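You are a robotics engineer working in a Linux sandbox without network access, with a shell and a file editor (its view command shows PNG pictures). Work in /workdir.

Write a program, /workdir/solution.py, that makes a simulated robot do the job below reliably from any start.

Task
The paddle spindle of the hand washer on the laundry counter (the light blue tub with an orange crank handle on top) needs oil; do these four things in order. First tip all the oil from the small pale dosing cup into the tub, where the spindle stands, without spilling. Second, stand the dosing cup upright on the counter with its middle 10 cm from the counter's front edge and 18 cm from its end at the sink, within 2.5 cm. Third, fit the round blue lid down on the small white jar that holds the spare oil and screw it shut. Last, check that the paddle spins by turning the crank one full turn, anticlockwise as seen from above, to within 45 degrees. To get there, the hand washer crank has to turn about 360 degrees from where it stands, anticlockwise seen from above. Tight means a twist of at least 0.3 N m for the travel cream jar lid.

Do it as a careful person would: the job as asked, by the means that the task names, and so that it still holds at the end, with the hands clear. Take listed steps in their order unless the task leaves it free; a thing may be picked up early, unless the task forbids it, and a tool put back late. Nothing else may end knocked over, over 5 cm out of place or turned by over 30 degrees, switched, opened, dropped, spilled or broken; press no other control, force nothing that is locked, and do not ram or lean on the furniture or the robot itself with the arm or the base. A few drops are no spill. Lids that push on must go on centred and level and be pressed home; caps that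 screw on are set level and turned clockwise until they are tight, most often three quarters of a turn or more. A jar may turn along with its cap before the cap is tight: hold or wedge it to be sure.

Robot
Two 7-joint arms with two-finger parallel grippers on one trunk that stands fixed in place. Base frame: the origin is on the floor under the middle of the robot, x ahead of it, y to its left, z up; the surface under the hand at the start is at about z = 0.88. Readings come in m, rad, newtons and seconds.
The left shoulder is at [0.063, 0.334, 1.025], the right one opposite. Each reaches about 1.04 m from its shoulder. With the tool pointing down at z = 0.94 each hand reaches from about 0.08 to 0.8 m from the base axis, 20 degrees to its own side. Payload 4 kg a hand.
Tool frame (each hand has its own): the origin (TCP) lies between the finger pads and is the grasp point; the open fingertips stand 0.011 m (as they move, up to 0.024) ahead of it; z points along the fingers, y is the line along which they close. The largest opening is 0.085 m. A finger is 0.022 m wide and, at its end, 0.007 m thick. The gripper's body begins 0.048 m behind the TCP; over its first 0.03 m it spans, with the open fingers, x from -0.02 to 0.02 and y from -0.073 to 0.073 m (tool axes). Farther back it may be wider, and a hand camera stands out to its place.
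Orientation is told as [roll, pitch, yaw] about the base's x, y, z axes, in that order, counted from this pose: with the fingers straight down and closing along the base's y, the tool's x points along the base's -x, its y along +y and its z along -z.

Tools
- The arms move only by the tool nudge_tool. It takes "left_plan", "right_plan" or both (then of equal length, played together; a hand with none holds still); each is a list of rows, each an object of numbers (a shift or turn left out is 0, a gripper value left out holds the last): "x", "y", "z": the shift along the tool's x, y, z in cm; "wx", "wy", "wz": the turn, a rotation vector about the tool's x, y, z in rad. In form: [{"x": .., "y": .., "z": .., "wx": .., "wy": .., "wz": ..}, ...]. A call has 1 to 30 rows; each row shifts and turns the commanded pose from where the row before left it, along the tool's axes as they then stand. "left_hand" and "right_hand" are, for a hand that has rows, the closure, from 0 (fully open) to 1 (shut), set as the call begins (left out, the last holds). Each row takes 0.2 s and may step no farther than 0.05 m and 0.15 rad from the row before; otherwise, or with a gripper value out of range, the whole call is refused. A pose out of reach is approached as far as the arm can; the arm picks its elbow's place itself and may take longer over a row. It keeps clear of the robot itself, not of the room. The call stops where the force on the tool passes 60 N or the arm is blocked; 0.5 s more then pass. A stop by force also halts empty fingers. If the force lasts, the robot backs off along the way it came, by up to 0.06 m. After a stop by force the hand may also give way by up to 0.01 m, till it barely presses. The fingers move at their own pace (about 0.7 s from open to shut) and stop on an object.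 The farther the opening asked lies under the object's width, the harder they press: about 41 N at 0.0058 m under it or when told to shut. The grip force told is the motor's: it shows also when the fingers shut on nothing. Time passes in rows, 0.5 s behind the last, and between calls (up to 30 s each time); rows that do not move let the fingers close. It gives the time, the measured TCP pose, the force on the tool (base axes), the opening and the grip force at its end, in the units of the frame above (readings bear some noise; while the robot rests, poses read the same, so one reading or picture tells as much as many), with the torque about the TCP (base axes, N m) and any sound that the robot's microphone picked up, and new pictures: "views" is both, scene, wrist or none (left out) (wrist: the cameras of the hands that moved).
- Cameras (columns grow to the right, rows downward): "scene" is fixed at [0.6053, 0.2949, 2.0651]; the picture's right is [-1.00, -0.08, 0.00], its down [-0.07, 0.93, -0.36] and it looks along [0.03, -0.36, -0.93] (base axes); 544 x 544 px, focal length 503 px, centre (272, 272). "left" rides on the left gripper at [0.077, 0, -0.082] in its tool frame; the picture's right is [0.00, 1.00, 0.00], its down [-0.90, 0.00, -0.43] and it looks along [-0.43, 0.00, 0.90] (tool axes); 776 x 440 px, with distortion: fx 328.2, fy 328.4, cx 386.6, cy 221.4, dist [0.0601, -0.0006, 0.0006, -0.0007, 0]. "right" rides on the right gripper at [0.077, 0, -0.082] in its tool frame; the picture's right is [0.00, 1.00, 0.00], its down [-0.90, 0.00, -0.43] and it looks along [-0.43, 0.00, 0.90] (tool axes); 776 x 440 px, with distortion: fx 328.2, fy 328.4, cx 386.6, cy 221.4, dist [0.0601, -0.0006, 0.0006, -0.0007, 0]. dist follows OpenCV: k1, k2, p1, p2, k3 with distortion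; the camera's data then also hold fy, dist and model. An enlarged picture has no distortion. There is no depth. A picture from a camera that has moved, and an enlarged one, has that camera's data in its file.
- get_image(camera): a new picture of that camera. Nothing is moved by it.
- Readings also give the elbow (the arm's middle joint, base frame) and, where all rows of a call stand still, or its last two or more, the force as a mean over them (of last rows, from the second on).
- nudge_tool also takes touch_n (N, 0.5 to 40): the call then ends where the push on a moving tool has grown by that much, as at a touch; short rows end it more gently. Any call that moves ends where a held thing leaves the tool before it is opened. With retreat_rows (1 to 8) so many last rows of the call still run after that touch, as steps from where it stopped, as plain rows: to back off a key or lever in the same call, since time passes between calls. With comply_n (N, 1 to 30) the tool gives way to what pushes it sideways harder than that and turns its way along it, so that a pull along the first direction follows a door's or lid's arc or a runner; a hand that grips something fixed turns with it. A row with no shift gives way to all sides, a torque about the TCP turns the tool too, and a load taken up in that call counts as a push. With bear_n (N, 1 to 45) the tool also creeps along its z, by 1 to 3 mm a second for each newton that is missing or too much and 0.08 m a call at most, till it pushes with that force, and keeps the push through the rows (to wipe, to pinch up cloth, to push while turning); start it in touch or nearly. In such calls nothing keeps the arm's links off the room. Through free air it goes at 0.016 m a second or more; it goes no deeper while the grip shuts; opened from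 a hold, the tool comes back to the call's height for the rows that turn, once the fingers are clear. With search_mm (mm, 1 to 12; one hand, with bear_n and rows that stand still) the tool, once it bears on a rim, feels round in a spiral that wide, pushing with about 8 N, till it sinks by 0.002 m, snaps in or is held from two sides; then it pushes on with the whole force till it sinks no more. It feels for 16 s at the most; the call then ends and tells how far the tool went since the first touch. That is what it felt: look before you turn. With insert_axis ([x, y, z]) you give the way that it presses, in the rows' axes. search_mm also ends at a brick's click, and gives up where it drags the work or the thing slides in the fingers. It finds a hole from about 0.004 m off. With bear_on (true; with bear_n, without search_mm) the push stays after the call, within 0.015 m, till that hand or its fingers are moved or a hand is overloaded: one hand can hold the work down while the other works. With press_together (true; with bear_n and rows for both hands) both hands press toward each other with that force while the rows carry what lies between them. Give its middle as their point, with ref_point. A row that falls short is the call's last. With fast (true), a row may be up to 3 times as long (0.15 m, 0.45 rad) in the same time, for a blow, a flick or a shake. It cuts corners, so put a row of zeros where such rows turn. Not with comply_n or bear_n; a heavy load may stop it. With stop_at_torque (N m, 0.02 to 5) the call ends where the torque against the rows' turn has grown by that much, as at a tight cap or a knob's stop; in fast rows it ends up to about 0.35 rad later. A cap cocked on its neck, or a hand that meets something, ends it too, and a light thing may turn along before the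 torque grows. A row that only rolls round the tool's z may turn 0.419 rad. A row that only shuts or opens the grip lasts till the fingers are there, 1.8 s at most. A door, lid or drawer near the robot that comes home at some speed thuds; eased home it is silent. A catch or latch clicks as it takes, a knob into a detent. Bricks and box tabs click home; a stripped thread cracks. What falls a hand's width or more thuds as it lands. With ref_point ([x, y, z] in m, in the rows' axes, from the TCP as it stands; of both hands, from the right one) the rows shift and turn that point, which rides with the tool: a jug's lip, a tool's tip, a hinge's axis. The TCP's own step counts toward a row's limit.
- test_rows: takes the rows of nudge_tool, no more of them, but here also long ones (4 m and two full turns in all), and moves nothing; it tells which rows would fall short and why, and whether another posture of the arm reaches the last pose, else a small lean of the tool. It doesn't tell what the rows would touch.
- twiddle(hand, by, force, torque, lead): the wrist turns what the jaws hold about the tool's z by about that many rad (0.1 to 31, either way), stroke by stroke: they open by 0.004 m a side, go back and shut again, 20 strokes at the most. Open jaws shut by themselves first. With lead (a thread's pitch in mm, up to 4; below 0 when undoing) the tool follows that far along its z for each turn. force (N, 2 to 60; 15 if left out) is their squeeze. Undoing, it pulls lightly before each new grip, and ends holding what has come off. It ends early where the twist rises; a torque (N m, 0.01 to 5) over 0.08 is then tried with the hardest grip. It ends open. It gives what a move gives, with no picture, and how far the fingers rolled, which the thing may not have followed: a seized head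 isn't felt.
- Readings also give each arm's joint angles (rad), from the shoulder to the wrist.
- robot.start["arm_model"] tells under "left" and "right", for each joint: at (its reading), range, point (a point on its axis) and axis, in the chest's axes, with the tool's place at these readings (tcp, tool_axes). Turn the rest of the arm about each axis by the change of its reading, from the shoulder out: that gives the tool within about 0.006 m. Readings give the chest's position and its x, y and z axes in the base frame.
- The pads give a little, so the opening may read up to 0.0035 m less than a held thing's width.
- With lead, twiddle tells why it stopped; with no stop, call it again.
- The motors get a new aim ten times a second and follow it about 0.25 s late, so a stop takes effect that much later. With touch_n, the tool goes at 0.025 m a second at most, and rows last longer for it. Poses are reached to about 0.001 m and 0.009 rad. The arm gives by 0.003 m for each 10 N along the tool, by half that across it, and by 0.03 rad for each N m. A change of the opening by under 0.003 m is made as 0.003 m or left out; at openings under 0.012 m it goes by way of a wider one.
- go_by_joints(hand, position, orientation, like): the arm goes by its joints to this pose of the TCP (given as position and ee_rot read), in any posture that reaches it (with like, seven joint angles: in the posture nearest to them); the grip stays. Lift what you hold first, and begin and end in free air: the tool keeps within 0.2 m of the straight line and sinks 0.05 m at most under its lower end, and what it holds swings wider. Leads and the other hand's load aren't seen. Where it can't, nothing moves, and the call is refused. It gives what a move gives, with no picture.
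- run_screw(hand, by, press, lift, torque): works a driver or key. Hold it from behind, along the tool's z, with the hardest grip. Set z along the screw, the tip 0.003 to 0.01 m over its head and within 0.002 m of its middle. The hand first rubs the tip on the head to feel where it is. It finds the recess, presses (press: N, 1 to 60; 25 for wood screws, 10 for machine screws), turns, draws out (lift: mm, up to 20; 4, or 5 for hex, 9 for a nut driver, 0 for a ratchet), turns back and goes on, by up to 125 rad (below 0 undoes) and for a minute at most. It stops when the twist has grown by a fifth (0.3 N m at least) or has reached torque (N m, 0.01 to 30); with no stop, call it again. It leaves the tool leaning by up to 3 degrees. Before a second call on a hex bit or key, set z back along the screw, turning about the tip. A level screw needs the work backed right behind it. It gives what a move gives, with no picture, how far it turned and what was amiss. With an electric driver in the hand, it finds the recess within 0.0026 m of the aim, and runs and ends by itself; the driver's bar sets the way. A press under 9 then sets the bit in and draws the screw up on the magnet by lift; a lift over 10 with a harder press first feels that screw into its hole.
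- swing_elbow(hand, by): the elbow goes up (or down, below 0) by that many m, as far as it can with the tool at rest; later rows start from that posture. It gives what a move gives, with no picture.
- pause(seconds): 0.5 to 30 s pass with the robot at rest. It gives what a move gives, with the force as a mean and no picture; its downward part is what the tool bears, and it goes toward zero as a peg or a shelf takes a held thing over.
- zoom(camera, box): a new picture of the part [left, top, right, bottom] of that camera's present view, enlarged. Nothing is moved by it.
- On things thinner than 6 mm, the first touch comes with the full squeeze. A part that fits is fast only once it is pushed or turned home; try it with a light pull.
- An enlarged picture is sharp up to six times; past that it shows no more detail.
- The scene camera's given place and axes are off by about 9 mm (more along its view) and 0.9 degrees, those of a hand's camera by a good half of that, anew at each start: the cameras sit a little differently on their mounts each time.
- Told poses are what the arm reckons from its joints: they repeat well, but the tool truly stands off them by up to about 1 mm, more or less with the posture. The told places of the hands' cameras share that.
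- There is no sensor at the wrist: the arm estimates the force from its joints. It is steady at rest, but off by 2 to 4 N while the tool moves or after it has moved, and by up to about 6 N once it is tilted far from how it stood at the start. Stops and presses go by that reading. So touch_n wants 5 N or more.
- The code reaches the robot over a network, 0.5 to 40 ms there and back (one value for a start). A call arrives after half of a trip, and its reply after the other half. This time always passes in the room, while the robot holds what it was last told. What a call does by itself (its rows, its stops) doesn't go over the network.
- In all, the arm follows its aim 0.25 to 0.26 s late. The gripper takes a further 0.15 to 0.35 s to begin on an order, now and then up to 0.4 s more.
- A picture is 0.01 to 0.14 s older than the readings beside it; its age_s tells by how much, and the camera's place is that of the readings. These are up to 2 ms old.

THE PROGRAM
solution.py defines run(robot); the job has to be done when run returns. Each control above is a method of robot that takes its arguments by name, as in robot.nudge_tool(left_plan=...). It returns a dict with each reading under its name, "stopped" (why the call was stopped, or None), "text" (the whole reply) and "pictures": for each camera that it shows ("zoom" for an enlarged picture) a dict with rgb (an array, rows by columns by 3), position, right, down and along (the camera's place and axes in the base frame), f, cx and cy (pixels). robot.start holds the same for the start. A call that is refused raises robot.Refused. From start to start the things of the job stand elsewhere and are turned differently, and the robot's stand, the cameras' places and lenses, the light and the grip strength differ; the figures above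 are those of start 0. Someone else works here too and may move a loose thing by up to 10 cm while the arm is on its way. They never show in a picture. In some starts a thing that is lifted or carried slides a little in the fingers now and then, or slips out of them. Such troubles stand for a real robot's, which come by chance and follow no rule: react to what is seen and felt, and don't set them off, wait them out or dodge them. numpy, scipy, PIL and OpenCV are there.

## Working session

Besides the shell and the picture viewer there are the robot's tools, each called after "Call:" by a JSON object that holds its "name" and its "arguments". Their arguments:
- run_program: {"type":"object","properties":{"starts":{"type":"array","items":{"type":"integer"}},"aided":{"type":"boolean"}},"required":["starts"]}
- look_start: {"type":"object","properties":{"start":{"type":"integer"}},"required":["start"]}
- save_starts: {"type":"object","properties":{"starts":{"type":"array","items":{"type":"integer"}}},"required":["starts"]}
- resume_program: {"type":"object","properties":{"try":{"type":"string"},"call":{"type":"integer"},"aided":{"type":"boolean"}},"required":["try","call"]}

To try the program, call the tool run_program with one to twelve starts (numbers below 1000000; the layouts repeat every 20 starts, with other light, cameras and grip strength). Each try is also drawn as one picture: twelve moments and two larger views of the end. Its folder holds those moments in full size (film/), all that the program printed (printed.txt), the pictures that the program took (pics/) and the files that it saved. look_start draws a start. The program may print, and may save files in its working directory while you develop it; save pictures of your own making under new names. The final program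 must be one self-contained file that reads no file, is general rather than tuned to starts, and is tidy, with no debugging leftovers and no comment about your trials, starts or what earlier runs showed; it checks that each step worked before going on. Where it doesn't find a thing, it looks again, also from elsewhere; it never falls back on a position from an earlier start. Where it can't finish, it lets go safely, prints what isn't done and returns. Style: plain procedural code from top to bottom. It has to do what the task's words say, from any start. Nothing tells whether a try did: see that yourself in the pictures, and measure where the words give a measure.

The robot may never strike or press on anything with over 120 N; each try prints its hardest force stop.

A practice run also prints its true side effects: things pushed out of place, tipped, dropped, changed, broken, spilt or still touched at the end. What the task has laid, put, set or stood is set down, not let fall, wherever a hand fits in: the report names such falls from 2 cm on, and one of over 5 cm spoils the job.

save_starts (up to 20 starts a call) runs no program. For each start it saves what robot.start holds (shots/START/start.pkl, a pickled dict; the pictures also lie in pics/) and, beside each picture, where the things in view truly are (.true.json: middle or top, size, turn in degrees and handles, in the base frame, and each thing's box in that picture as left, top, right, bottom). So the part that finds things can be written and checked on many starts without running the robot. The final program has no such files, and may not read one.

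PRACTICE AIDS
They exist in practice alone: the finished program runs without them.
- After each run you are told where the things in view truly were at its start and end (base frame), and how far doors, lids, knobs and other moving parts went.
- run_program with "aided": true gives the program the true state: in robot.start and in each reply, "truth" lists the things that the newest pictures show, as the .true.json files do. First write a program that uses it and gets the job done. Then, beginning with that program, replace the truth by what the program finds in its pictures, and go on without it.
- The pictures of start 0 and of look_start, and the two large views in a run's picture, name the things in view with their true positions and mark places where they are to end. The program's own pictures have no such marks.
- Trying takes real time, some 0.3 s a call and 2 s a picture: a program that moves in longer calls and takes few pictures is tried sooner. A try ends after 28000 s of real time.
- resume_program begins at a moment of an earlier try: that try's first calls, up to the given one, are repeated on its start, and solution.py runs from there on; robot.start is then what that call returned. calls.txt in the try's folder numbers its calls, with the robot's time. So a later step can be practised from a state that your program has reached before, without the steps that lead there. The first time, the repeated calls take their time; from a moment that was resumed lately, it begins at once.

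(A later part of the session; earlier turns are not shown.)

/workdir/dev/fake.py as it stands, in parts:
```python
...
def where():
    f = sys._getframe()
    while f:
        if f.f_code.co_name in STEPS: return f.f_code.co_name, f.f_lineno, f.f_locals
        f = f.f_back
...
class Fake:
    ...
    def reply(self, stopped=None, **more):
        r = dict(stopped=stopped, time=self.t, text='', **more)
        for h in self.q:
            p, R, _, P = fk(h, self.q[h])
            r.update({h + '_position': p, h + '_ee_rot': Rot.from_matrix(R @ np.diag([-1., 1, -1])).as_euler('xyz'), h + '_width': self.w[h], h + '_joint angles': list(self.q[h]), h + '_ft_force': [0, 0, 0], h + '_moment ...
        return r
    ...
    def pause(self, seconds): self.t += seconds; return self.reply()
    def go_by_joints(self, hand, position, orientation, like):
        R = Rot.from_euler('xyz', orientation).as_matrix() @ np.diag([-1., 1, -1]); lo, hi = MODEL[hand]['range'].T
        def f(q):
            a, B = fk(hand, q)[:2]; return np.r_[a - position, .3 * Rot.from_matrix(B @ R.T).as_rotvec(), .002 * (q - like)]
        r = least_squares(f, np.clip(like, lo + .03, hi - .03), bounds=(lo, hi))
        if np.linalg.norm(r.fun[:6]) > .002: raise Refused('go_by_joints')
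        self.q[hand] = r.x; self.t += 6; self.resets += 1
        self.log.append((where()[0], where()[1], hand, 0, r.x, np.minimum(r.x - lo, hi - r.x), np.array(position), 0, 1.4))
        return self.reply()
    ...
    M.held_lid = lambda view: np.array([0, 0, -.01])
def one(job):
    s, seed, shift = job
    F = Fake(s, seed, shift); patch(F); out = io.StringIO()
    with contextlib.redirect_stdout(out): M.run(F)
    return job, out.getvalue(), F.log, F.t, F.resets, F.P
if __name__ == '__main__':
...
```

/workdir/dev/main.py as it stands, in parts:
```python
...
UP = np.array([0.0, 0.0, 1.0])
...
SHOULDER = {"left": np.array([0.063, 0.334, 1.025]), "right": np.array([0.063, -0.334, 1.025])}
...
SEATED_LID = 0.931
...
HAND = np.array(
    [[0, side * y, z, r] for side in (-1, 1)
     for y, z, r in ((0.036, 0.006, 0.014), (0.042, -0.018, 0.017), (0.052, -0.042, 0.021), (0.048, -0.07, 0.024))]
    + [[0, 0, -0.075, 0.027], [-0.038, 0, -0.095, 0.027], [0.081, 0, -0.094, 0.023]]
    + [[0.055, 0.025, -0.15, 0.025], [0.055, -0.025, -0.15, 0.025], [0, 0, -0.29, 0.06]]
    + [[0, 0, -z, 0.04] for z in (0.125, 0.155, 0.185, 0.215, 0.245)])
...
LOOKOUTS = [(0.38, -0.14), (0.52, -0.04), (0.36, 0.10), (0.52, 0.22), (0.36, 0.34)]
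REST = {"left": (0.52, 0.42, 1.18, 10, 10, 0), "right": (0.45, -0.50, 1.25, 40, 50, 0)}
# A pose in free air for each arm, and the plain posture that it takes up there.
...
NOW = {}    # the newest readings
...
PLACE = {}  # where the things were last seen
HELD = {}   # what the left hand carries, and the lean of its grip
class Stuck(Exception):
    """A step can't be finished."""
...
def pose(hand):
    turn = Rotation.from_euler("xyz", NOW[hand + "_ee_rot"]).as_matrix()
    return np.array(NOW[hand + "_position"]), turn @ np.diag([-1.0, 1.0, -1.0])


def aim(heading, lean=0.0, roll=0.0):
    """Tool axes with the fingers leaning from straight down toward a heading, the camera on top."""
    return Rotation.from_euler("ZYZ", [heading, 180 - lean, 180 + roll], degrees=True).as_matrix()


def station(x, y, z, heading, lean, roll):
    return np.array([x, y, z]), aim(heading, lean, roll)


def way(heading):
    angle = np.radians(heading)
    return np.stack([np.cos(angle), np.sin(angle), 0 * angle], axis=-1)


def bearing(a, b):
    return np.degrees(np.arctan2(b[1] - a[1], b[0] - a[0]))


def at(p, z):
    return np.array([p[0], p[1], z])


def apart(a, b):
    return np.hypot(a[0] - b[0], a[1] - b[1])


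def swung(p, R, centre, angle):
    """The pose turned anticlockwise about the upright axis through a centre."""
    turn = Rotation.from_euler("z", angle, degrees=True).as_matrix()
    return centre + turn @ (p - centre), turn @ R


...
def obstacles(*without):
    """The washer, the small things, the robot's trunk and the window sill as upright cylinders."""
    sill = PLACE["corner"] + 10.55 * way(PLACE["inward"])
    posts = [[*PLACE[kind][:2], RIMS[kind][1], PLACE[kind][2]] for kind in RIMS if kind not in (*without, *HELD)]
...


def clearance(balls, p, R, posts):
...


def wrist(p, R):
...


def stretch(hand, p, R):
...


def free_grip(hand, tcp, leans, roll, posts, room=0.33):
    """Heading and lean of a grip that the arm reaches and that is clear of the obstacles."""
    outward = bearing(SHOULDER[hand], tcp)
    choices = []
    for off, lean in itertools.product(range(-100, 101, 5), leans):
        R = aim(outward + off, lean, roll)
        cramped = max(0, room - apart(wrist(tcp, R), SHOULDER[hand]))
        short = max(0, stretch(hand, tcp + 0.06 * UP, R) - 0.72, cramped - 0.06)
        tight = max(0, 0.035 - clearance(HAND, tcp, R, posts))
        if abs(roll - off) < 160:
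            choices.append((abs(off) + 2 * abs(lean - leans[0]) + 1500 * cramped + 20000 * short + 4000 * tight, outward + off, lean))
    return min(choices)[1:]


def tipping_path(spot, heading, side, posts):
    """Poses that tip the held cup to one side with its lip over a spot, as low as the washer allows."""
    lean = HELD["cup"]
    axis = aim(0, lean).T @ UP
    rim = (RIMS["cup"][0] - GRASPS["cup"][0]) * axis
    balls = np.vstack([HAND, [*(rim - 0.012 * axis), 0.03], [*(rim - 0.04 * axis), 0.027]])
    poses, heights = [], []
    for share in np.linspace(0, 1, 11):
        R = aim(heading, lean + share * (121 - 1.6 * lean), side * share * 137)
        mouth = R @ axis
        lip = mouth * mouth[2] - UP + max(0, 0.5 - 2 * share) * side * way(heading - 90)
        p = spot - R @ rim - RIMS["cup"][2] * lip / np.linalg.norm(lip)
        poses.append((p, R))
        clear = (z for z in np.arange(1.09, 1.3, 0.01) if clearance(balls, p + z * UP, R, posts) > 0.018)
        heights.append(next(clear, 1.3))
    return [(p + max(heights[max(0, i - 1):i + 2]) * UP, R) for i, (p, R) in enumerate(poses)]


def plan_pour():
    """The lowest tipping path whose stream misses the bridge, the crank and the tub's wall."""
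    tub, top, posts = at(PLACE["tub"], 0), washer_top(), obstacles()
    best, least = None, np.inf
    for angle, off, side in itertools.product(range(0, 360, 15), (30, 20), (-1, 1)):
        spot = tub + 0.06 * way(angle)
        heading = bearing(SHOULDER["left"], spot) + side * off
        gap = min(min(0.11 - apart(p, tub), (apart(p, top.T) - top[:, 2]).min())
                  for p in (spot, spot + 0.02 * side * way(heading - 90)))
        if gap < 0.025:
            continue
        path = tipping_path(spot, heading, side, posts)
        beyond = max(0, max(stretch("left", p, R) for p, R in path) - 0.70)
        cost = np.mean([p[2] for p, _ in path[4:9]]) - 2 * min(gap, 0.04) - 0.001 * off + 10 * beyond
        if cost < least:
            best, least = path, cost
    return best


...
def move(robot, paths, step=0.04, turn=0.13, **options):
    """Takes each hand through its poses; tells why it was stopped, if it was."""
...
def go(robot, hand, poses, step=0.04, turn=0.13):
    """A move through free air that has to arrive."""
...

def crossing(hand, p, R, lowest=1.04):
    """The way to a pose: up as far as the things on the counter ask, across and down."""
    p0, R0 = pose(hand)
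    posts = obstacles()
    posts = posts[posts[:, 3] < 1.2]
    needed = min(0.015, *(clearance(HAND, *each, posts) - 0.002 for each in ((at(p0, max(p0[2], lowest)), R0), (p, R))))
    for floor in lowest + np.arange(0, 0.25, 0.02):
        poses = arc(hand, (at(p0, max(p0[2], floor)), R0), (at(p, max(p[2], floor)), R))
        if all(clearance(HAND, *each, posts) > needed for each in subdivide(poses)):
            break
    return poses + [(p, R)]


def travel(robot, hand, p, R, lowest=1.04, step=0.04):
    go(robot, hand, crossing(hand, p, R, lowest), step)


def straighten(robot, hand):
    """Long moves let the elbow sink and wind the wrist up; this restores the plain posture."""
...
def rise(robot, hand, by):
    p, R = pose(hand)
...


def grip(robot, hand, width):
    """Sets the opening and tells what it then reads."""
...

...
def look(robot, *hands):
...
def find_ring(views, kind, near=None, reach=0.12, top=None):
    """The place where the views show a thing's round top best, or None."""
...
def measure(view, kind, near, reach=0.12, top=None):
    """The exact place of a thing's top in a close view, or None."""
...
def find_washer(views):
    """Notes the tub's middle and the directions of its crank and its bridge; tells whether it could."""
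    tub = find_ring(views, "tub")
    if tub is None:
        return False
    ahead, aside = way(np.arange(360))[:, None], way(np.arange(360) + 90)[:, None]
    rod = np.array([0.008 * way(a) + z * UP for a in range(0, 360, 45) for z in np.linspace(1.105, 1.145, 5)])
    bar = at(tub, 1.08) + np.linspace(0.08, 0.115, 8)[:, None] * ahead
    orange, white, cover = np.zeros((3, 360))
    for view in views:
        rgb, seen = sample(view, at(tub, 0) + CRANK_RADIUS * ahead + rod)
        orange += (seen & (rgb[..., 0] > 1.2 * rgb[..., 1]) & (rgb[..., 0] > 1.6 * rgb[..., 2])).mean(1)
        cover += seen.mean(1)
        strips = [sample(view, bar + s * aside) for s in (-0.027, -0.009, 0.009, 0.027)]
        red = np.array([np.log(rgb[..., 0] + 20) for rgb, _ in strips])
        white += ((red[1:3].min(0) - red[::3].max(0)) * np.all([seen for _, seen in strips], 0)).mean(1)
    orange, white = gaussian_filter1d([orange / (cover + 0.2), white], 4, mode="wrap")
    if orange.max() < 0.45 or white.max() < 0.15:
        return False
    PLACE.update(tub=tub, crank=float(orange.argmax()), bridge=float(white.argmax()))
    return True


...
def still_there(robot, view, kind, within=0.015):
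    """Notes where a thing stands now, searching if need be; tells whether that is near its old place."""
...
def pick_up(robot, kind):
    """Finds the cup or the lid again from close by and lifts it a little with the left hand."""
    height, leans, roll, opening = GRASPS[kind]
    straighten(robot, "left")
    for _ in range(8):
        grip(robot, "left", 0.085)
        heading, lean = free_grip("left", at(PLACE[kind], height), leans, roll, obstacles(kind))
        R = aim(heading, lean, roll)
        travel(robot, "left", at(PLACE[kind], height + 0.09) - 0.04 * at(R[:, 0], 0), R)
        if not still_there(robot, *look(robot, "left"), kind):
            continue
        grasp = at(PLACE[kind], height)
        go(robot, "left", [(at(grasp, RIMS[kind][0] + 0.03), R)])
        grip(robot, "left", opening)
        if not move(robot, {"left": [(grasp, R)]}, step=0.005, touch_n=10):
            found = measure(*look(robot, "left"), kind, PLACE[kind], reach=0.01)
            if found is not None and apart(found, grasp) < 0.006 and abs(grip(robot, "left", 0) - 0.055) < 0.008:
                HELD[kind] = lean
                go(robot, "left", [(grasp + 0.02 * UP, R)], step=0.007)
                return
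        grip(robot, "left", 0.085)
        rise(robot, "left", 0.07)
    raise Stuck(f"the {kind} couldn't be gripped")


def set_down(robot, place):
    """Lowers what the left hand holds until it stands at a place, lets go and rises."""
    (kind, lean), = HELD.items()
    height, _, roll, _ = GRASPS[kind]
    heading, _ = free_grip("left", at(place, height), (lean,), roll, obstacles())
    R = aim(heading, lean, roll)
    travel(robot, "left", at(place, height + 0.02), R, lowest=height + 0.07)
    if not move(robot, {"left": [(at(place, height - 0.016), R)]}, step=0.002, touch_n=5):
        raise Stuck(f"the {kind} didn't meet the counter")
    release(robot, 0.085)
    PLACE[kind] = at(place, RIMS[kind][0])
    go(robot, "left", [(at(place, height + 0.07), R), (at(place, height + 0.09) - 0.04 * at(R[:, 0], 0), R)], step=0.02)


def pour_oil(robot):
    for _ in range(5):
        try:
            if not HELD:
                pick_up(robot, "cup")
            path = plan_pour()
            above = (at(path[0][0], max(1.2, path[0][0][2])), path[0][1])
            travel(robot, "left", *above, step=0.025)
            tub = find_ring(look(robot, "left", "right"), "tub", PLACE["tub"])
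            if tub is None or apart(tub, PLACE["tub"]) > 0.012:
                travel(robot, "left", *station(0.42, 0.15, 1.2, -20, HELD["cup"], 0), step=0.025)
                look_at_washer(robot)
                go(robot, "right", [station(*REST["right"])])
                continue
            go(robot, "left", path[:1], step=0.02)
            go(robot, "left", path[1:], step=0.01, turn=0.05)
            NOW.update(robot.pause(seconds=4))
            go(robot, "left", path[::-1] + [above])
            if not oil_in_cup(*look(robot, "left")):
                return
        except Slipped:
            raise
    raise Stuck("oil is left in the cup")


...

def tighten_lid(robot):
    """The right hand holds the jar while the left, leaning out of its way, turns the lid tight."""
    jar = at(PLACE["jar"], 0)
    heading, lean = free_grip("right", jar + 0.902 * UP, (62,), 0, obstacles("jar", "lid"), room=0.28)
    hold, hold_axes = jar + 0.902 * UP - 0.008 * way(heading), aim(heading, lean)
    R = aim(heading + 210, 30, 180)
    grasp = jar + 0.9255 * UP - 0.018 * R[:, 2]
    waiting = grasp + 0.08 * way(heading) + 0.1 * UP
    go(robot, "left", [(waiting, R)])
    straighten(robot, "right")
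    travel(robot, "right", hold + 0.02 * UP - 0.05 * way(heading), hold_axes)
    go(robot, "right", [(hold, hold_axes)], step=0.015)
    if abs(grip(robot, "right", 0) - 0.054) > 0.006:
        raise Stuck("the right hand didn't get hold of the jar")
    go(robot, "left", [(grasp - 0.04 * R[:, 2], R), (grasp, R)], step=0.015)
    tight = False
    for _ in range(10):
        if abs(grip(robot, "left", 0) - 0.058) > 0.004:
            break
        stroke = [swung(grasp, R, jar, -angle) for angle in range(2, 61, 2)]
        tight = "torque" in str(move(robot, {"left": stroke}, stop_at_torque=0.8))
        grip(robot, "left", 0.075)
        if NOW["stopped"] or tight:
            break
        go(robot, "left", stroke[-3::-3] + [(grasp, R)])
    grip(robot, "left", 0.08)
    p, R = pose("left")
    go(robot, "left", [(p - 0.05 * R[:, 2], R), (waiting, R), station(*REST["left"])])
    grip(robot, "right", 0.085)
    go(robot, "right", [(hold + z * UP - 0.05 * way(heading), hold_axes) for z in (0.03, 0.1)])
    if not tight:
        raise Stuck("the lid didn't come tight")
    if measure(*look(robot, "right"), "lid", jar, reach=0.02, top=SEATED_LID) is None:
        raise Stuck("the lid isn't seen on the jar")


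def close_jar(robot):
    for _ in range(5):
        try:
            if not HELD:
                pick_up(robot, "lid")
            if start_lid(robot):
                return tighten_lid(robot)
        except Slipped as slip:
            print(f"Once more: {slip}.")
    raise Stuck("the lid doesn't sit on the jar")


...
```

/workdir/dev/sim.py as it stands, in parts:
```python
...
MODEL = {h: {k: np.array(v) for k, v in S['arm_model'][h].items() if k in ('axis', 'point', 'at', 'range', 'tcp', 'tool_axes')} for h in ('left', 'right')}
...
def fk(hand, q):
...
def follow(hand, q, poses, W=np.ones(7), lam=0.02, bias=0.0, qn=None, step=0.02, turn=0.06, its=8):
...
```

```bash
cd /workdir/dev; python - <<'E'
s=open('main.py').read()
old=s[s.index("def free_grip("):s.index("def tipping_path(")]
new='''def free_grip(hand, tcp, leans, roll, room, posts):
    """Heading and lean of a grip that is clear of the obstacles and leaves the wrist some room from the shoulder.

    A grip from the side keeps the wrist bent, as a straight one flips over on the way.
    """
    outward = bearing(SHOULDER[hand], tcp)
    choices = []
    for off, lean in itertools.product(range(-100, 101, 5), leans):
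        R = aim(outward + off, lean, roll)
        cramped = max(0, room - apart(wrist(tcp, R), SHOULDER[hand]))
        short = max(0, stretch(hand, tcp + 0.06 * UP, R) - 0.72, cramped - 0.06)
        tight = max(0, 0.035 - clearance(HAND, tcp, R, posts))
        if abs(roll - off) < 160 and (lean == 0 or abs(off) >= 30):
            cost = abs(off) + 2 * abs(lean - leans[0]) + 1500 * cramped + 20000 * short + 4000 * tight
            choices.append((cost, outward + off, lean))
    return min(choices)[1:]


'''
s=s.replace(old,new)
s=s.replace('leans, roll, obstacles(kind))','leans, roll, 0.33, obstacles(kind))').replace('(lean,), roll, obstacles())','(lean,), roll, 0.33, obstacles())').replace('(62,), 0, obstacles("jar", "lid"), room=0.28)','(62,), 0, 0.28, obstacles("jar", "lid"))')
s=s.replace("def crossing(hand, p, R, lowest=1.04)","def crossing(hand, p, R, lowest=0.99)").replace("def travel(robot, hand, p, R, lowest=1.04,","def travel(robot, hand, p, R, lowest=0.99,")
s=s.replace('''    best, least = None, np.inf
    for angle, off, side in itertools.product(range(0, 360, 15), (30, 20), (-1, 1)):''','''    p, R = pose("left")
    side = np.sign(np.cross(p - SHOULDER["left"], R[:, 2])[2])
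    best, least = None, np.inf
    for angle, off in itertools.product(range(0, 360, 10), (30, 20)):''')
s=s.replace('''            above = (at(path[0][0], max(1.2, path[0][0][2])), path[0][1])
''','''            above = (at(path[0][0] - 0.08 * way(bearing(SHOULDER["left"], path[0][0])), 1.2), path[0][1])
''').replace('''            go(robot, "left", path[:1], step=0.02)
''','''            travel(robot, "left", *path[0], lowest=1.17, step=0.02)
''').replace('''            go(robot, "left", path[::-1] + [above])
''','''            go(robot, "left", path[::-1])
            travel(robot, "left", *above, lowest=1.17)
''')
s=s.replace('''    posts = posts[posts[:, 3] < 1.2]
    needed = min(0.015, *(clearance(HAND, *each''','''    balls, posts = np.vstack([HAND, [0, 0, 0, 0.04]]), posts[posts[:, 3] < 1.2]
    needed = min(0.015, *(clearance(balls, *each''').replace("if all(clearance(HAND, *each, posts) > needed","if all(clearance(balls, *each, posts) > needed")
s=s.replace('''    posts = obstacles()
    balls, posts = np.vstack''','''    posts = obstacles()
    balls, posts = np.vstack''')
open('main.py','w').write(s)
s=open('fake.py').read()
s=s.replace("def one(job):","_pp = M.plan_pour\nPOUR = []\ndef pp():\n    r = _pp(); POUR.append(round(float(np.mean([p[2] for p, _ in r[4:9]])), 2)); return r\nM.plan_pour = pp\ndef one(job):")
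s=s.replace("F.t, F.resets, F.P","F.t, (F.resets, POUR[-1:]), F.P")
open('fake.py','w').write(s)
E
export OMP_NUM_THREADS=1 OPENBLAS_NUM_THREADS=1; python fake.py 0 1 v 2>&1 | tail -30
```

```text
(0, 0) t244 resets (4, [1.17]) OK []  
(1, 0) t246 resets (4, [1.22]) OK []  
(2, 0) t247 resets (4, [1.12]) OK []  
(3, 0) t245 resets (4, [1.16]) OK []  
(4, 0) t246 resets (4, [1.23]) OK []  
(5, 0) t243 resets (4, [1.17]) OK []  
(6, 0) t245 resets (4, [1.23]) OK []  
(7, 0) t244 resets (4, [1.17]) OK ['pour_oil:632l q[4]', 'pour_oil:636l q[4]']  
(8, 0) t240 resets (4, [1.14]) OK []  
(9, 0) t245 resets (4, [1.17]) OK []  
(10, 0) t245 resets (4, [1.16]) OK []  
(11, 0) t245 resets (4, [1.17]) OK []  
(12, 0) t245 resets (4, [1.22]) OK []  
(13, 0) t245 resets (4, [1.17]) OK []  
(14, 0) t246 resets (4, [1.12]) OK ['tighten_lid:720l q[4 6 7]', 'tighten_lid:724l q[4 6 7]', 'tighten_lid:727l q[1 6 7]'] jump ['tighten_lid:727l', 'LOW', 'tighten_lid:717l', 'tighten_lid:720l', 'tighten_lid:721l', 'tighten_lid:724l', 'tighten_lid:725l', 'tighten_lid:727l']
(15, 0) t245 resets (4, [1.12]) OK []  
(16, 0) t247 resets (4, [1.16]) OK []  
(17, 0) t243 resets (4, [1.17]) OK []  
(18, 0) t246 resets (4, [1.17]) OK []  
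(19, 0) t246 resets (4, [1.17]) OK []  
{'pick_up:593l q7': 1, 'pick_up:594l q7': 1, 'pick_up:595l q7': 1, 'pick_up:597l q7': 1, 'pour_oil:632l q4': 2, 'pour_oil:633l q4': 1, 'pour_oil:635l q4': 1, 'pour_oil:636l q4': 2, 'set_down:611l q7': 1, 'set_down:613l q7': 1, 'tighten_lid:708l q7': 1, 'tighten_lid:710r q7': 1, 'tighten_lid:711r q7': 1, 'tighten_lid:712r q7': 1, 'tighten_lid:714l q4': 1, 'tighten_lid:714l q7': 1, 'tighten_lid:717l q4': 1, 'tighten_lid:720l q4': 1, 'tighten_lid:720l q6': 1, 'tighten_lid:720l q7': 1, 'tighten_lid:721l q6': 1, 'tighten_lid:721l q7': 1, 'tighten_lid:724l q4': 1, 'tighten_lid:724l q6': 1, 'tighten_lid:724l q7': 1, 'tighten_lid:725l q6': 1, 'tighten_lid:725l q7': 1, 'tighten_lid:727l q1': 1, 'tighten_lid:727l q6': 2, 'tighten_lid:727l q7': 1, 'tighten_lid:728r q7': 1, 'tighten_lid:729r q7': 1}
failed 0 of 20
```

```bash
cd /workdir/dev; python - <<'E'
s=open('main.py').read()
s=s.replace('''    p, R = pose("left")
    side = np.sign(np.cross(p - SHOULDER["left"], R[:, 2])[2])
    best, least = None, np.inf
    for angle, off in itertools.product(range(0, 360, 10), (30, 20)):''','''    best, least = None, np.inf
    for angle, off, side in itertools.product(range(0, 360, 15), (30, 20), (-1, 1)):''')
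old=s[s.index("            above = (at(path[0][0] - 0.08"):s.index("            tub = find_ring(look(robot")]
new='''            p, R = pose("left")
            outward = bearing(SHOULDER["left"], PLACE["tub"])
            side = np.sign(np.cross(p - SHOULDER["left"], R[:, 2])[2])
            above = at(SHOULDER["left"], 1.2) + 0.73 * way(outward), aim(outward + 20 * side, HELD["cup"])
            travel(robot, "left", *above, step=0.025)
'''
s=s.replace(old,new)
s=s.replace('''            travel(robot, "left", *path[0], lowest=1.17, step=0.02)
''','''            go(robot, "left", [(above[0], path[0][1])])
            travel(robot, "left", *path[0], lowest=1.17, step=0.02)
''').replace('''            travel(robot, "left", *above, lowest=1.17)
''','''            travel(robot, "left", above[0], path[0][1], lowest=1.17)
''')
s=s.replace("(lean == 0 or abs(off) >= 30)",'(lean == 0 or abs(off) >= 30 or hand == "right")')
open('main.py','w').write(s)
E
export OMP_NUM_THREADS=1 OPENBLAS_NUM_THREADS=1; python fake.py 0 1 v 2>&1 | cut -c1-250| tail -30;  python fake.py 0.1 5 2>&1 | sed -E "s/'let_go[^']*',? ?//g" | cut -c1-250 | tail -50
```

```text
(0, 0) t246 resets (4, [1.17]) OK []  
(1, 0) t250 resets (4, [1.17]) OK [] jump ['LOW', 'pour_oil:635l', 'pour_oil:637l']
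(2, 0) t249 resets (4, [1.12]) OK []  
(3, 0) t246 resets (4, [1.16]) OK []  
(4, 0) t247 resets (4, [1.17]) OK []  
(5, 0) t245 resets (4, [1.15]) OK [] jump ['LOW', 'pour_oil:635l', 'pour_oil:637l']
(6, 0) t248 resets (4, [1.19]) OK ['tighten_lid:722l q[1 6 7]', 'tighten_lid:726l q[1 6 7]', 'tighten_lid:729l q[1 6 7]'] jump ['tighten_lid:729l', 'LOW', 'tighten_lid:719l', 'tighten_lid:722l', 'tighten_lid:723l', 'tighten_lid:726l', 'tighten_lid:72
(7, 0) t246 resets (4, [1.15]) OK [] jump ['LOW', 'pour_oil:635l', 'pour_oil:637l']
(8, 0) t244 resets (4, [1.14]) OK []  
(9, 0) t246 resets (4, [1.15]) OK [] jump ['LOW', 'pour_oil:635l', 'pour_oil:637l']
(10, 0) t247 resets (4, [1.16]) OK []  
(11, 0) t246 resets (4, [1.17]) OK []  
(12, 0) t247 resets (4, [1.17]) OK []  
(13, 0) t248 resets (4, [1.15]) OK [] jump ['LOW', 'pour_oil:635l', 'pour_oil:637l']
(14, 0) t247 resets (4, [1.17]) OK [] jump ['LOW', 'pour_oil:635l', 'pour_oil:637l']
(15, 0) t247 resets (4, [1.12]) OK []  
(16, 0) t247 resets (4, [1.16]) OK []  
(17, 0) t246 resets (4, [1.17]) OK []  
(18, 0) t248 resets (4, [1.17]) OK []  
(19, 0) t249 resets (4, [1.15]) OK [] jump ['LOW', 'pour_oil:635l', 'pour_oil:637l']
{'pick_up:591l q7': 1, 'pick_up:592l q7': 1, 'pick_up:593l q7': 1, 'pick_up:595l q7': 1, 'straighten:272r q4': 1, 'tighten_lid:710l q7': 1, 'tighten_lid:712r q4': 2, 'tighten_lid:712r q7': 1, 'tighten_lid:713r q4': 2, 'tighten_lid:713r q7': 1, 'tight
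failed 0 of 20
(4, 0) t99 resets (2, [1.13]) the left arm doesn't reach [ 0.67 -0.01  0.99] ['pick_up:585l q[4]'] jump ['LOW', 'pick_up:585l']
(6, 0) t99 resets (2, [1.12]) the left arm doesn't reach [0.73 0.03 0.99] ['pick_up:585l q[4]'] jump ['LOW', 'pick_up:585l', 'pour_oil:635l', 'pour_oil:637l']
(7, 0) t98 resets (2, [1.15]) the left arm doesn't reach [0.68 0.02 0.99] ['pick_up:585l q[4]'] jump ['LOW', 'pick_up:585l', 'pour_oil:635l', 'pour_oil:637l']
(9, 0) t99 resets (2, [1.15]) the left arm doesn't reach [ 0.64 -0.05  0.99] ['pick_up:585l q[4]'] jump ['LOW', 'pick_up:585l', 'pour_oil:635l', 'pour_oil:637l']
(12, 0) t99 resets (2, [1.17]) the left arm doesn't reach [0.73 0.07 0.99] ['pick_up:585l q[4]'] jump ['LOW', 'pick_up:585l']
(14, 0) t99 resets (2, [1.13]) the left arm doesn't reach [ 0.66 -0.04  0.99] ['pick_up:585l q[4]'] jump ['LOW', 'pick_up:585l']
(0, 1) t98 resets (2, [1.17]) the left arm doesn't reach [ 0.59 -0.12  0.99] ['pick_up:585l q[4]'] jump ['LOW', 'pick_up:585l']
(4, 1) t101 resets (2, [1.13]) the left arm doesn't reach [ 0.64 -0.05  0.99] ['pick_up:585l q[4]'] jump ['LOW', 'pick_up:585l', 'pour_oil:635l', 'pour_oil:637l']
(6, 1) t150 resets (3, [1.13]) the right arm doesn't reach [0.37 0.05 0.92] ['tighten_lid:712r q[4]'] jump ['LOW', 'pick_up:591l', 'pick_up:592l', 'pick_up:593l']
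(4, 2) t100 resets (2, [1.12]) the left arm doesn't reach [0.69 0.01 0.99] ['pick_up:585l q[4]'] jump ['LOW', 'pick_up:585l', 'pour_oil:635l', 'pour_oil:637l']
(6, 2) t98 resets (2, [1.13]) the left arm doesn't reach [ 0.66 -0.01  0.99] ['pick_up:585l q[4]'] jump ['LOW', 'pick_up:585l']
(8, 2) t245 resets (4, [1.14]) OK ['tighten_lid:729l q[6]']  
(6, 3) t99 resets (2, [1.13]) the left arm doesn't reach [0.73 0.01 0.99] ['pick_up:585l q[4]'] jump ['LOW', 'pick_up:585l']
(9, 3) t98 resets (2, [1.17]) the left arm doesn't reach [ 0.66 -0.01  0.99] ['pick_up:585l q[4]'] jump ['LOW', 'pick_up:585l']
(12, 3) t100 resets (2, [1.12]) the left arm doesn't reach [0.71 0.05 0.99] ['pick_up:585l q[4]'] jump ['LOW', 'pick_up:585l', 'pour_oil:635l', 'pour_oil:637l']
(16, 3) t61 resets (1, [1.16]) the left arm doesn't reach [ 0.56 -0.23  1.14] ['pour_oil:634l q[7]'] jump ['LOW', 'pour_oil:633l', 'pour_oil:634l', 'set_down:608l', 'set_down:609l', 'set_down:611l', 'set_down:613l']
(4, 4) t99 resets (2, [1.18]) the left arm doesn't reach [0.69 0.06 0.99] ['pick_up:585l q[4]'] jump ['LOW', 'pick_up:585l']
(6, 4) t98 resets (2, [1.13]) the left arm doesn't reach [0.72 0.02 0.99] ['pick_up:585l q[4]'] jump ['LOW', 'pick_up:585l']
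{'pick_up:585l q4': 17, 'pick_up:585l q6': 12, 'pick_up:586l q4': 2, 'pick_up:591l q7': 2, 'pick_up:592l q7': 2, 'pick_up:593l q7': 2, 'pick_up:595l q7': 1, 'pour_oil:626l q7': 1, 'pour_oil:627l q7': 1, 'pour_oil:633l q7': 1, 'pour_oil:634l q7': 1, '
failed 17 of 100
```

```bash
cd /workdir/dev; python - <<'E'
s=open('main.py').read()
old=s[s.index("def tighten_lid("):s.index("def close_jar(")]
new='''def tighten_lid(robot):
    """The right hand holds the jar while the left, leaning out of its way, turns the lid tight."""
    jar = at(PLACE["jar"], 0)
    heading, lean = free_grip("right", jar + 0.902 * UP, (62,), 0, 0.265, obstacles("jar", "lid"))
    hold, hold_axes = jar + 0.902 * UP - 0.008 * way(heading), aim(heading, lean)
    lead = np.clip(bearing(SHOULDER["left"], jar) + 135 - heading, -10, 30)
    R = aim(heading + 180 + lead, 30, 180)
    grasp = jar + 0.9255 * UP - 0.018 * R[:, 2]
    stroke = [swung(grasp, R, jar, -angle) for angle in np.arange(0, lead + 31, 2)]
    waiting = grasp + 0.08 * way(heading) + 0.1 * UP
    go(robot, "left", [(waiting, R)])
    straighten(robot, "right")
    travel(robot, "right", hold + 0.05 * UP, hold_axes)
    go(robot, "right", [(hold, hold_axes)], step=0.01)
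    if abs(grip(robot, "right", 0) - 0.054) > 0.006:
        raise Stuck("the right hand didn't get hold of the jar")
    go(robot, "left", [(grasp - 0.04 * R[:, 2], R), (grasp, R)], step=0.015)
    tight = False
    for _ in range(12):
        if abs(grip(robot, "left", 0) - 0.058) > 0.004:
            break
        tight = "torque" in str(move(robot, {"left": stroke[1:]}, stop_at_torque=0.8))
        grip(robot, "left", 0.075)
        if NOW["stopped"] or tight:
            break
        go(robot, "left", stroke[::3][::-1])
    grip(robot, "left", 0.08)
    p, R = pose("left")
    go(robot, "left", [(p - 0.05 * R[:, 2], R), (waiting, R)])
    travel(robot, "left", *station(*REST["left"]))
    grip(robot, "right", 0.085)
    rise(robot, "right", 0.1)
    if not tight:
        raise Stuck("the lid didn't come tight")
    if measure(*look(robot, "right"), "lid", jar, reach=0.02, top=SEATED_LID) is None:
        raise Stuck("the lid isn't seen on the jar")


'''
s=s.replace(old,new)
s=s.replace('''            go(robot, "left", [(above[0], path[0][1])])
''','''            go(robot, "left", [(above[0], path[0][1])])
            NOW.update(robot.swing_elbow(hand="left", by=0.2))
''')
s=s.replace('"left": (0.52, 0.42, 1.18, 10, 10, 0)','"left": (0.50, 0.42, 1.16, 10, 0, -45)')
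open('main.py','w').write(s)
s=open('fake.py').read()
s=s.replace("    def go_by_joints(","""    def swing_elbow(self, hand, by):
        q = self.q[hand]; p, R = fk(hand, q)[:2]; lo, hi = MODEL[hand]['range'].T
        for _ in range(200):
            n = np.linalg.svd(fk(hand, q)[2])[2][-1] * .03
            c = max((q + n, q - n), key=lambda a: fk(hand, a)[3][3][2])
            if fk(hand, c)[3][3][2] <= fk(hand, q)[3][3][2] + 1e-5 or (c < lo).any() or (c > hi).any(): break
            q = follow(hand, c, [(p, R)])[0]
        self.q[hand] = q; self.t += 2
        self.log.append((where()[0], where()[1], hand, 0, q, np.minimum(q - lo, hi - q), p, 0, 1.4))
        return self.reply()
    def go_by_joints(""")
open('fake.py','w').write(s)
E
export OMP_NUM_THREADS=1 OPENBLAS_NUM_THREADS=1; python fake.py 0 3 2>&1 | cut -c1-900| tail -30;  python fake.py 0.1 5 2>&1 | sed -E "s/'let_go[^']*',? ?//g" | grep -v "0.99\] \['pick_up" | cut -c1-250 | tail -50
```

```text
{'pick_up:591l q7': 3, 'pick_up:592l q7': 3, 'pick_up:593l q7': 3, 'pick_up:595l q7': 3, 'straighten:272l q1': 1, 'tighten_lid:715r q4': 3, 'tighten_lid:716r q4': 3, 'tighten_lid:716r q7': 1, 'tighten_lid:717r q4': 3, 'tighten_lid:717r q7': 1, 'tighten_lid:719l q4': 3, 'tighten_lid:722l q4': 3, 'tighten_lid:724l q4': 1, 'tighten_lid:728l q4': 3, 'tighten_lid:731l q6': 2, 'tighten_lid:732l q6': 2, 'tighten_lid:733r q4': 3, 'tighten_lid:733r q7': 1, 'tighten_lid:734r q4': 3}
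failed 0 of 60
(8, 2) t189 resets (3, [1.14]) the left arm doesn't reach [0.53 0.42 1.04] ['tighten_lid:731l q[6]']  
(16, 3) t63 resets (1, [1.16]) the left arm doesn't reach [ 0.56 -0.23  1.14] ['pour_oil:635l q[7]'] jump ['LOW', 'pour_oil:633l', 'pour_oil:635l', 'set_down:608l', 'set_down:609l', 'set_down:611l', 'set_down:613l']
{'pick_up:585l q4': 17, 'pick_up:585l q6': 12, 'pick_up:586l q4': 2, 'pick_up:591l q7': 2, 'pick_up:592l q7': 2, 'pick_up:593l q7': 2, 'pick_up:595l q7': 1, 'pour_oil:626l q7': 1, 'pour_oil:627l q7': 1, 'pour_oil:633l q7': 1, 'pour_oil:634l q7': 1, '
failed 17 of 100
```

```bash
cd /workdir/dev; export OMP_NUM_THREADS=1; python fake.py one 16 3 0.1 | grep -v ' r e' | grep -E '^(\{|pick_up|pour)' | awk '!s[$5 $6 $7 $8 $9 $10 $11]++' | head -13; python fake.py one 8 2 0.1 | grep -v ' r e' | grep -E '^(\{|start_lid|tighten)' | awk '!s[$5 $6 $7 $8 $9 $10 $11]++' | head -23
```

```text
{'cup': array([ 0.29, -0.16,  0.94]), 'jar': array([0.4 , 0.36, 0.93]), 'lid': array([0.47, 0.07, 0.89]), 'tub': array([ 0.58, -0.29,  1.04])}
pick_up 582 l e0 [0.58 0.1  1.24] [ 0.4   0.34 -0.01  0.91 -0.01  1.45  0.03] lim [] 0.00 el 1.42
pick_up 585 l e0 [ 0.3  -0.13  1.  ] [-0.05  0.55 -1.02  2.11 -1.35  0.25  2.18] lim [] 0.16 el 1.39
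pick_up 589 l e0 [ 0.29 -0.16  0.97] [ 0.07  0.65 -0.96  2.11 -1.83  0.2   2.69] lim [] 0.21 el 1.36
pick_up 591 l e0 [ 0.29 -0.16  0.91] [ 0.28  0.69 -0.65  2.16 -2.1   0.41  3.  ] lim [] 0.04 el 1.35
pick_up 595 l e0 [ 0.29 -0.16  0.93] [ 0.22  0.66 -0.74  2.15 -2.03  0.35  2.91] lim [] 0.03 el 1.36
pour_oil 626 l e0 [ 0.53 -0.23  1.2 ] [ 0.1   0.9  -1.59  1.17 -2.06 -0.88  2.97] lim [] 0.23 el 1.28
pour_oil 633 l e1 [ 0.53 -0.23  1.2 ] [ 0.21  1.21 -2.16  1.1  -1.58 -1.28  3.05] lim [7] 0.37 el 1.18
pour_oil 635 l e14 [ 0.55 -0.23  1.14] [ 0.19  1.32 -2.13  1.17 -1.52 -1.22  3.05] lim [7] 0.11 el 1.14
{'cup': array([0.52, 0.19, 0.94]), 'jar': array([0.48, 0.34, 0.93]), 'lid': array([0.63, 0.04, 0.89]), 'tub': array([ 0.65, -0.19,  1.04])}
start_lid 674 l e0 [0.52 0.3  0.98] [ 0.33  0.43  0.38  1.55 -0.17  1.19 -2.14] lim [] 0.05 el 1.29
start_lid 685 l e0 [0.48 0.34 0.96] [ 0.26  0.37  0.41  1.73 -0.17  1.07 -2.02] lim [] 0.05 el 1.42
start_lid 686 l e0 [0.48 0.34 0.94] [ 0.26  0.39  0.41  1.75 -0.18  1.03 -2.01] lim [] 0.00 el 1.41
start_lid 690 l e0 [0.48 0.34 0.94] [ 0.12  0.38  0.21  1.75 -0.09  1.02 -0.8 ] lim [] 0.05 el 1.41
start_lid 690 l e0 [0.48 0.34 0.94] [-0.02  0.38  0.02  1.74 -0.01  1.02  0.42] lim [] 0.05 el 1.42
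start_lid 690 l e0 [0.48 0.34 0.94] [-0.16  0.39 -0.17  1.73  0.07  1.02  1.64] lim [] 0.05 el 1.41
start_lid 693 l e0 [0.48 0.34 1.  ] [-0.16  0.33 -0.17  1.62  0.06  1.2   1.66] lim [] 0.05 el 1.42
start_lid 695 l e0 [0.45 0.37 1.02] [-0.13  0.24 -0.04  1.67  0.01  1.23  0.77] lim [] 0.04 el 1.43
tighten_lid 713 l e0 [0.53 0.42 1.04] [-0.33  0.57  0.28  1.24 -0.57  1.67 -0.91] lim [] 0.03 el 1.38
tighten_lid 719 l e0 [0.48 0.35 0.94] [-0.23  0.52  0.25  1.68 -0.61  1.29 -0.81] lim [] 0.06 el 1.38
tighten_lid 724 l e0 [0.49 0.35 0.94] [-0.11  0.75  0.1   1.23 -0.21  1.67 -0.26] lim [] 0.02 el 1.33
tighten_lid 731 l e7 [0.52 0.42 1.04] [-0.35  0.83 -0.24  0.78  0.    2.04 -0.35] lim [6] 0.35 el 1.31
```

```bash
cd /workdir/dev; python - <<'E'
s=open('main.py').read()
s=s.replace('''    p, R = pose("left")
    go(robot, "left", [(p - 0.05 * R[:, 2], R), (waiting, R)])
''','''    p, turned = pose("left")
    go(robot, "left", [(p - 0.05 * turned[:, 2], turned), (waiting, R)])
''')
s=s.replace('''        if not still_there(robot, *look(robot, "left"), kind):
            continue
''','''        NOW.update(robot.swing_elbow(hand="left", by=0.2))
        if not still_there(robot, *look(robot, "left"), kind):
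            continue
''')
s=s.replace('''        try:
            if not HELD:
                pick_up(robot, "cup")
            path = plan_pour()''','''        if True:
            if not HELD:
                pick_up(robot, "cup")
            path = plan_pour()''').replace('''        except Slipped:
            raise
''','')
a=s.index("        if True:\n"); b=s.index('    raise Stuck("oil is left')
s=s[:a]+''.join(l[4:] for l in s[a:b].splitlines(True)[1:])+s[b:]
s=s.replace("white.max() < 0.15","white.max() < 0.08")
open('main.py','w').write(s)
E
export OMP_NUM_THREADS=1 OPENBLAS_NUM_THREADS=1; python fake.py 0 3 2>&1 | cut -c1-900| tail -30;  python fake.py 0.1 8 2>&1 | sed -E "s/'let_go[^']*',? ?//g" | grep -v "0.99\] \['pick_up" | cut -c1-250 | tail -50; cat main.py wrap.py > ../solution.py
```

```text
{'straighten:272l q1': 1, 'tighten_lid:713r q4': 3, 'tighten_lid:714r q4': 3, 'tighten_lid:714r q7': 1, 'tighten_lid:715r q4': 3, 'tighten_lid:715r q7': 1, 'tighten_lid:717l q4': 3, 'tighten_lid:720l q4': 3, 'tighten_lid:726l q4': 3, 'tighten_lid:731r q4': 3, 'tighten_lid:731r q7': 1, 'tighten_lid:732r q4': 3}
failed 0 of 60
Still running in the background as job /tmp/bash_jobs.1000/635be04e924e (pid 4588).
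```

```bash
tail -12 /tmp/bash_jobs.1000/635be04e924e/stdout | cut -c1-300
```

```text
{'straighten:272l q1': 1, 'tighten_lid:713r q4': 3, 'tighten_lid:714r q4': 3, 'tighten_lid:714r q7': 1, 'tighten_lid:715r q4': 3, 'tighten_lid:715r q7': 1, 'tighten_lid:717l q4': 3, 'tighten_lid:720l q4': 3, 'tighten_lid:726l q4': 3, 'tighten_lid:731r q4': 3, 'tighten_lid:731r q7': 1, 'tighten_lid:7
failed 0 of 60
{'pick_up:585l q4': 22, 'pick_up:585l q6': 14, 'pick_up:586l q4': 4, 'pick_up:586l q6': 2, 'pick_up:587l q4': 4, 'pick_up:587l q6': 2, 'tighten_lid:714r q4': 3, 'tighten_lid:714r q7': 1, 'tighten_lid:715r q4': 3, 'tighten_lid:715r q7': 1, 'tighten_li
failed 18 of 160
```

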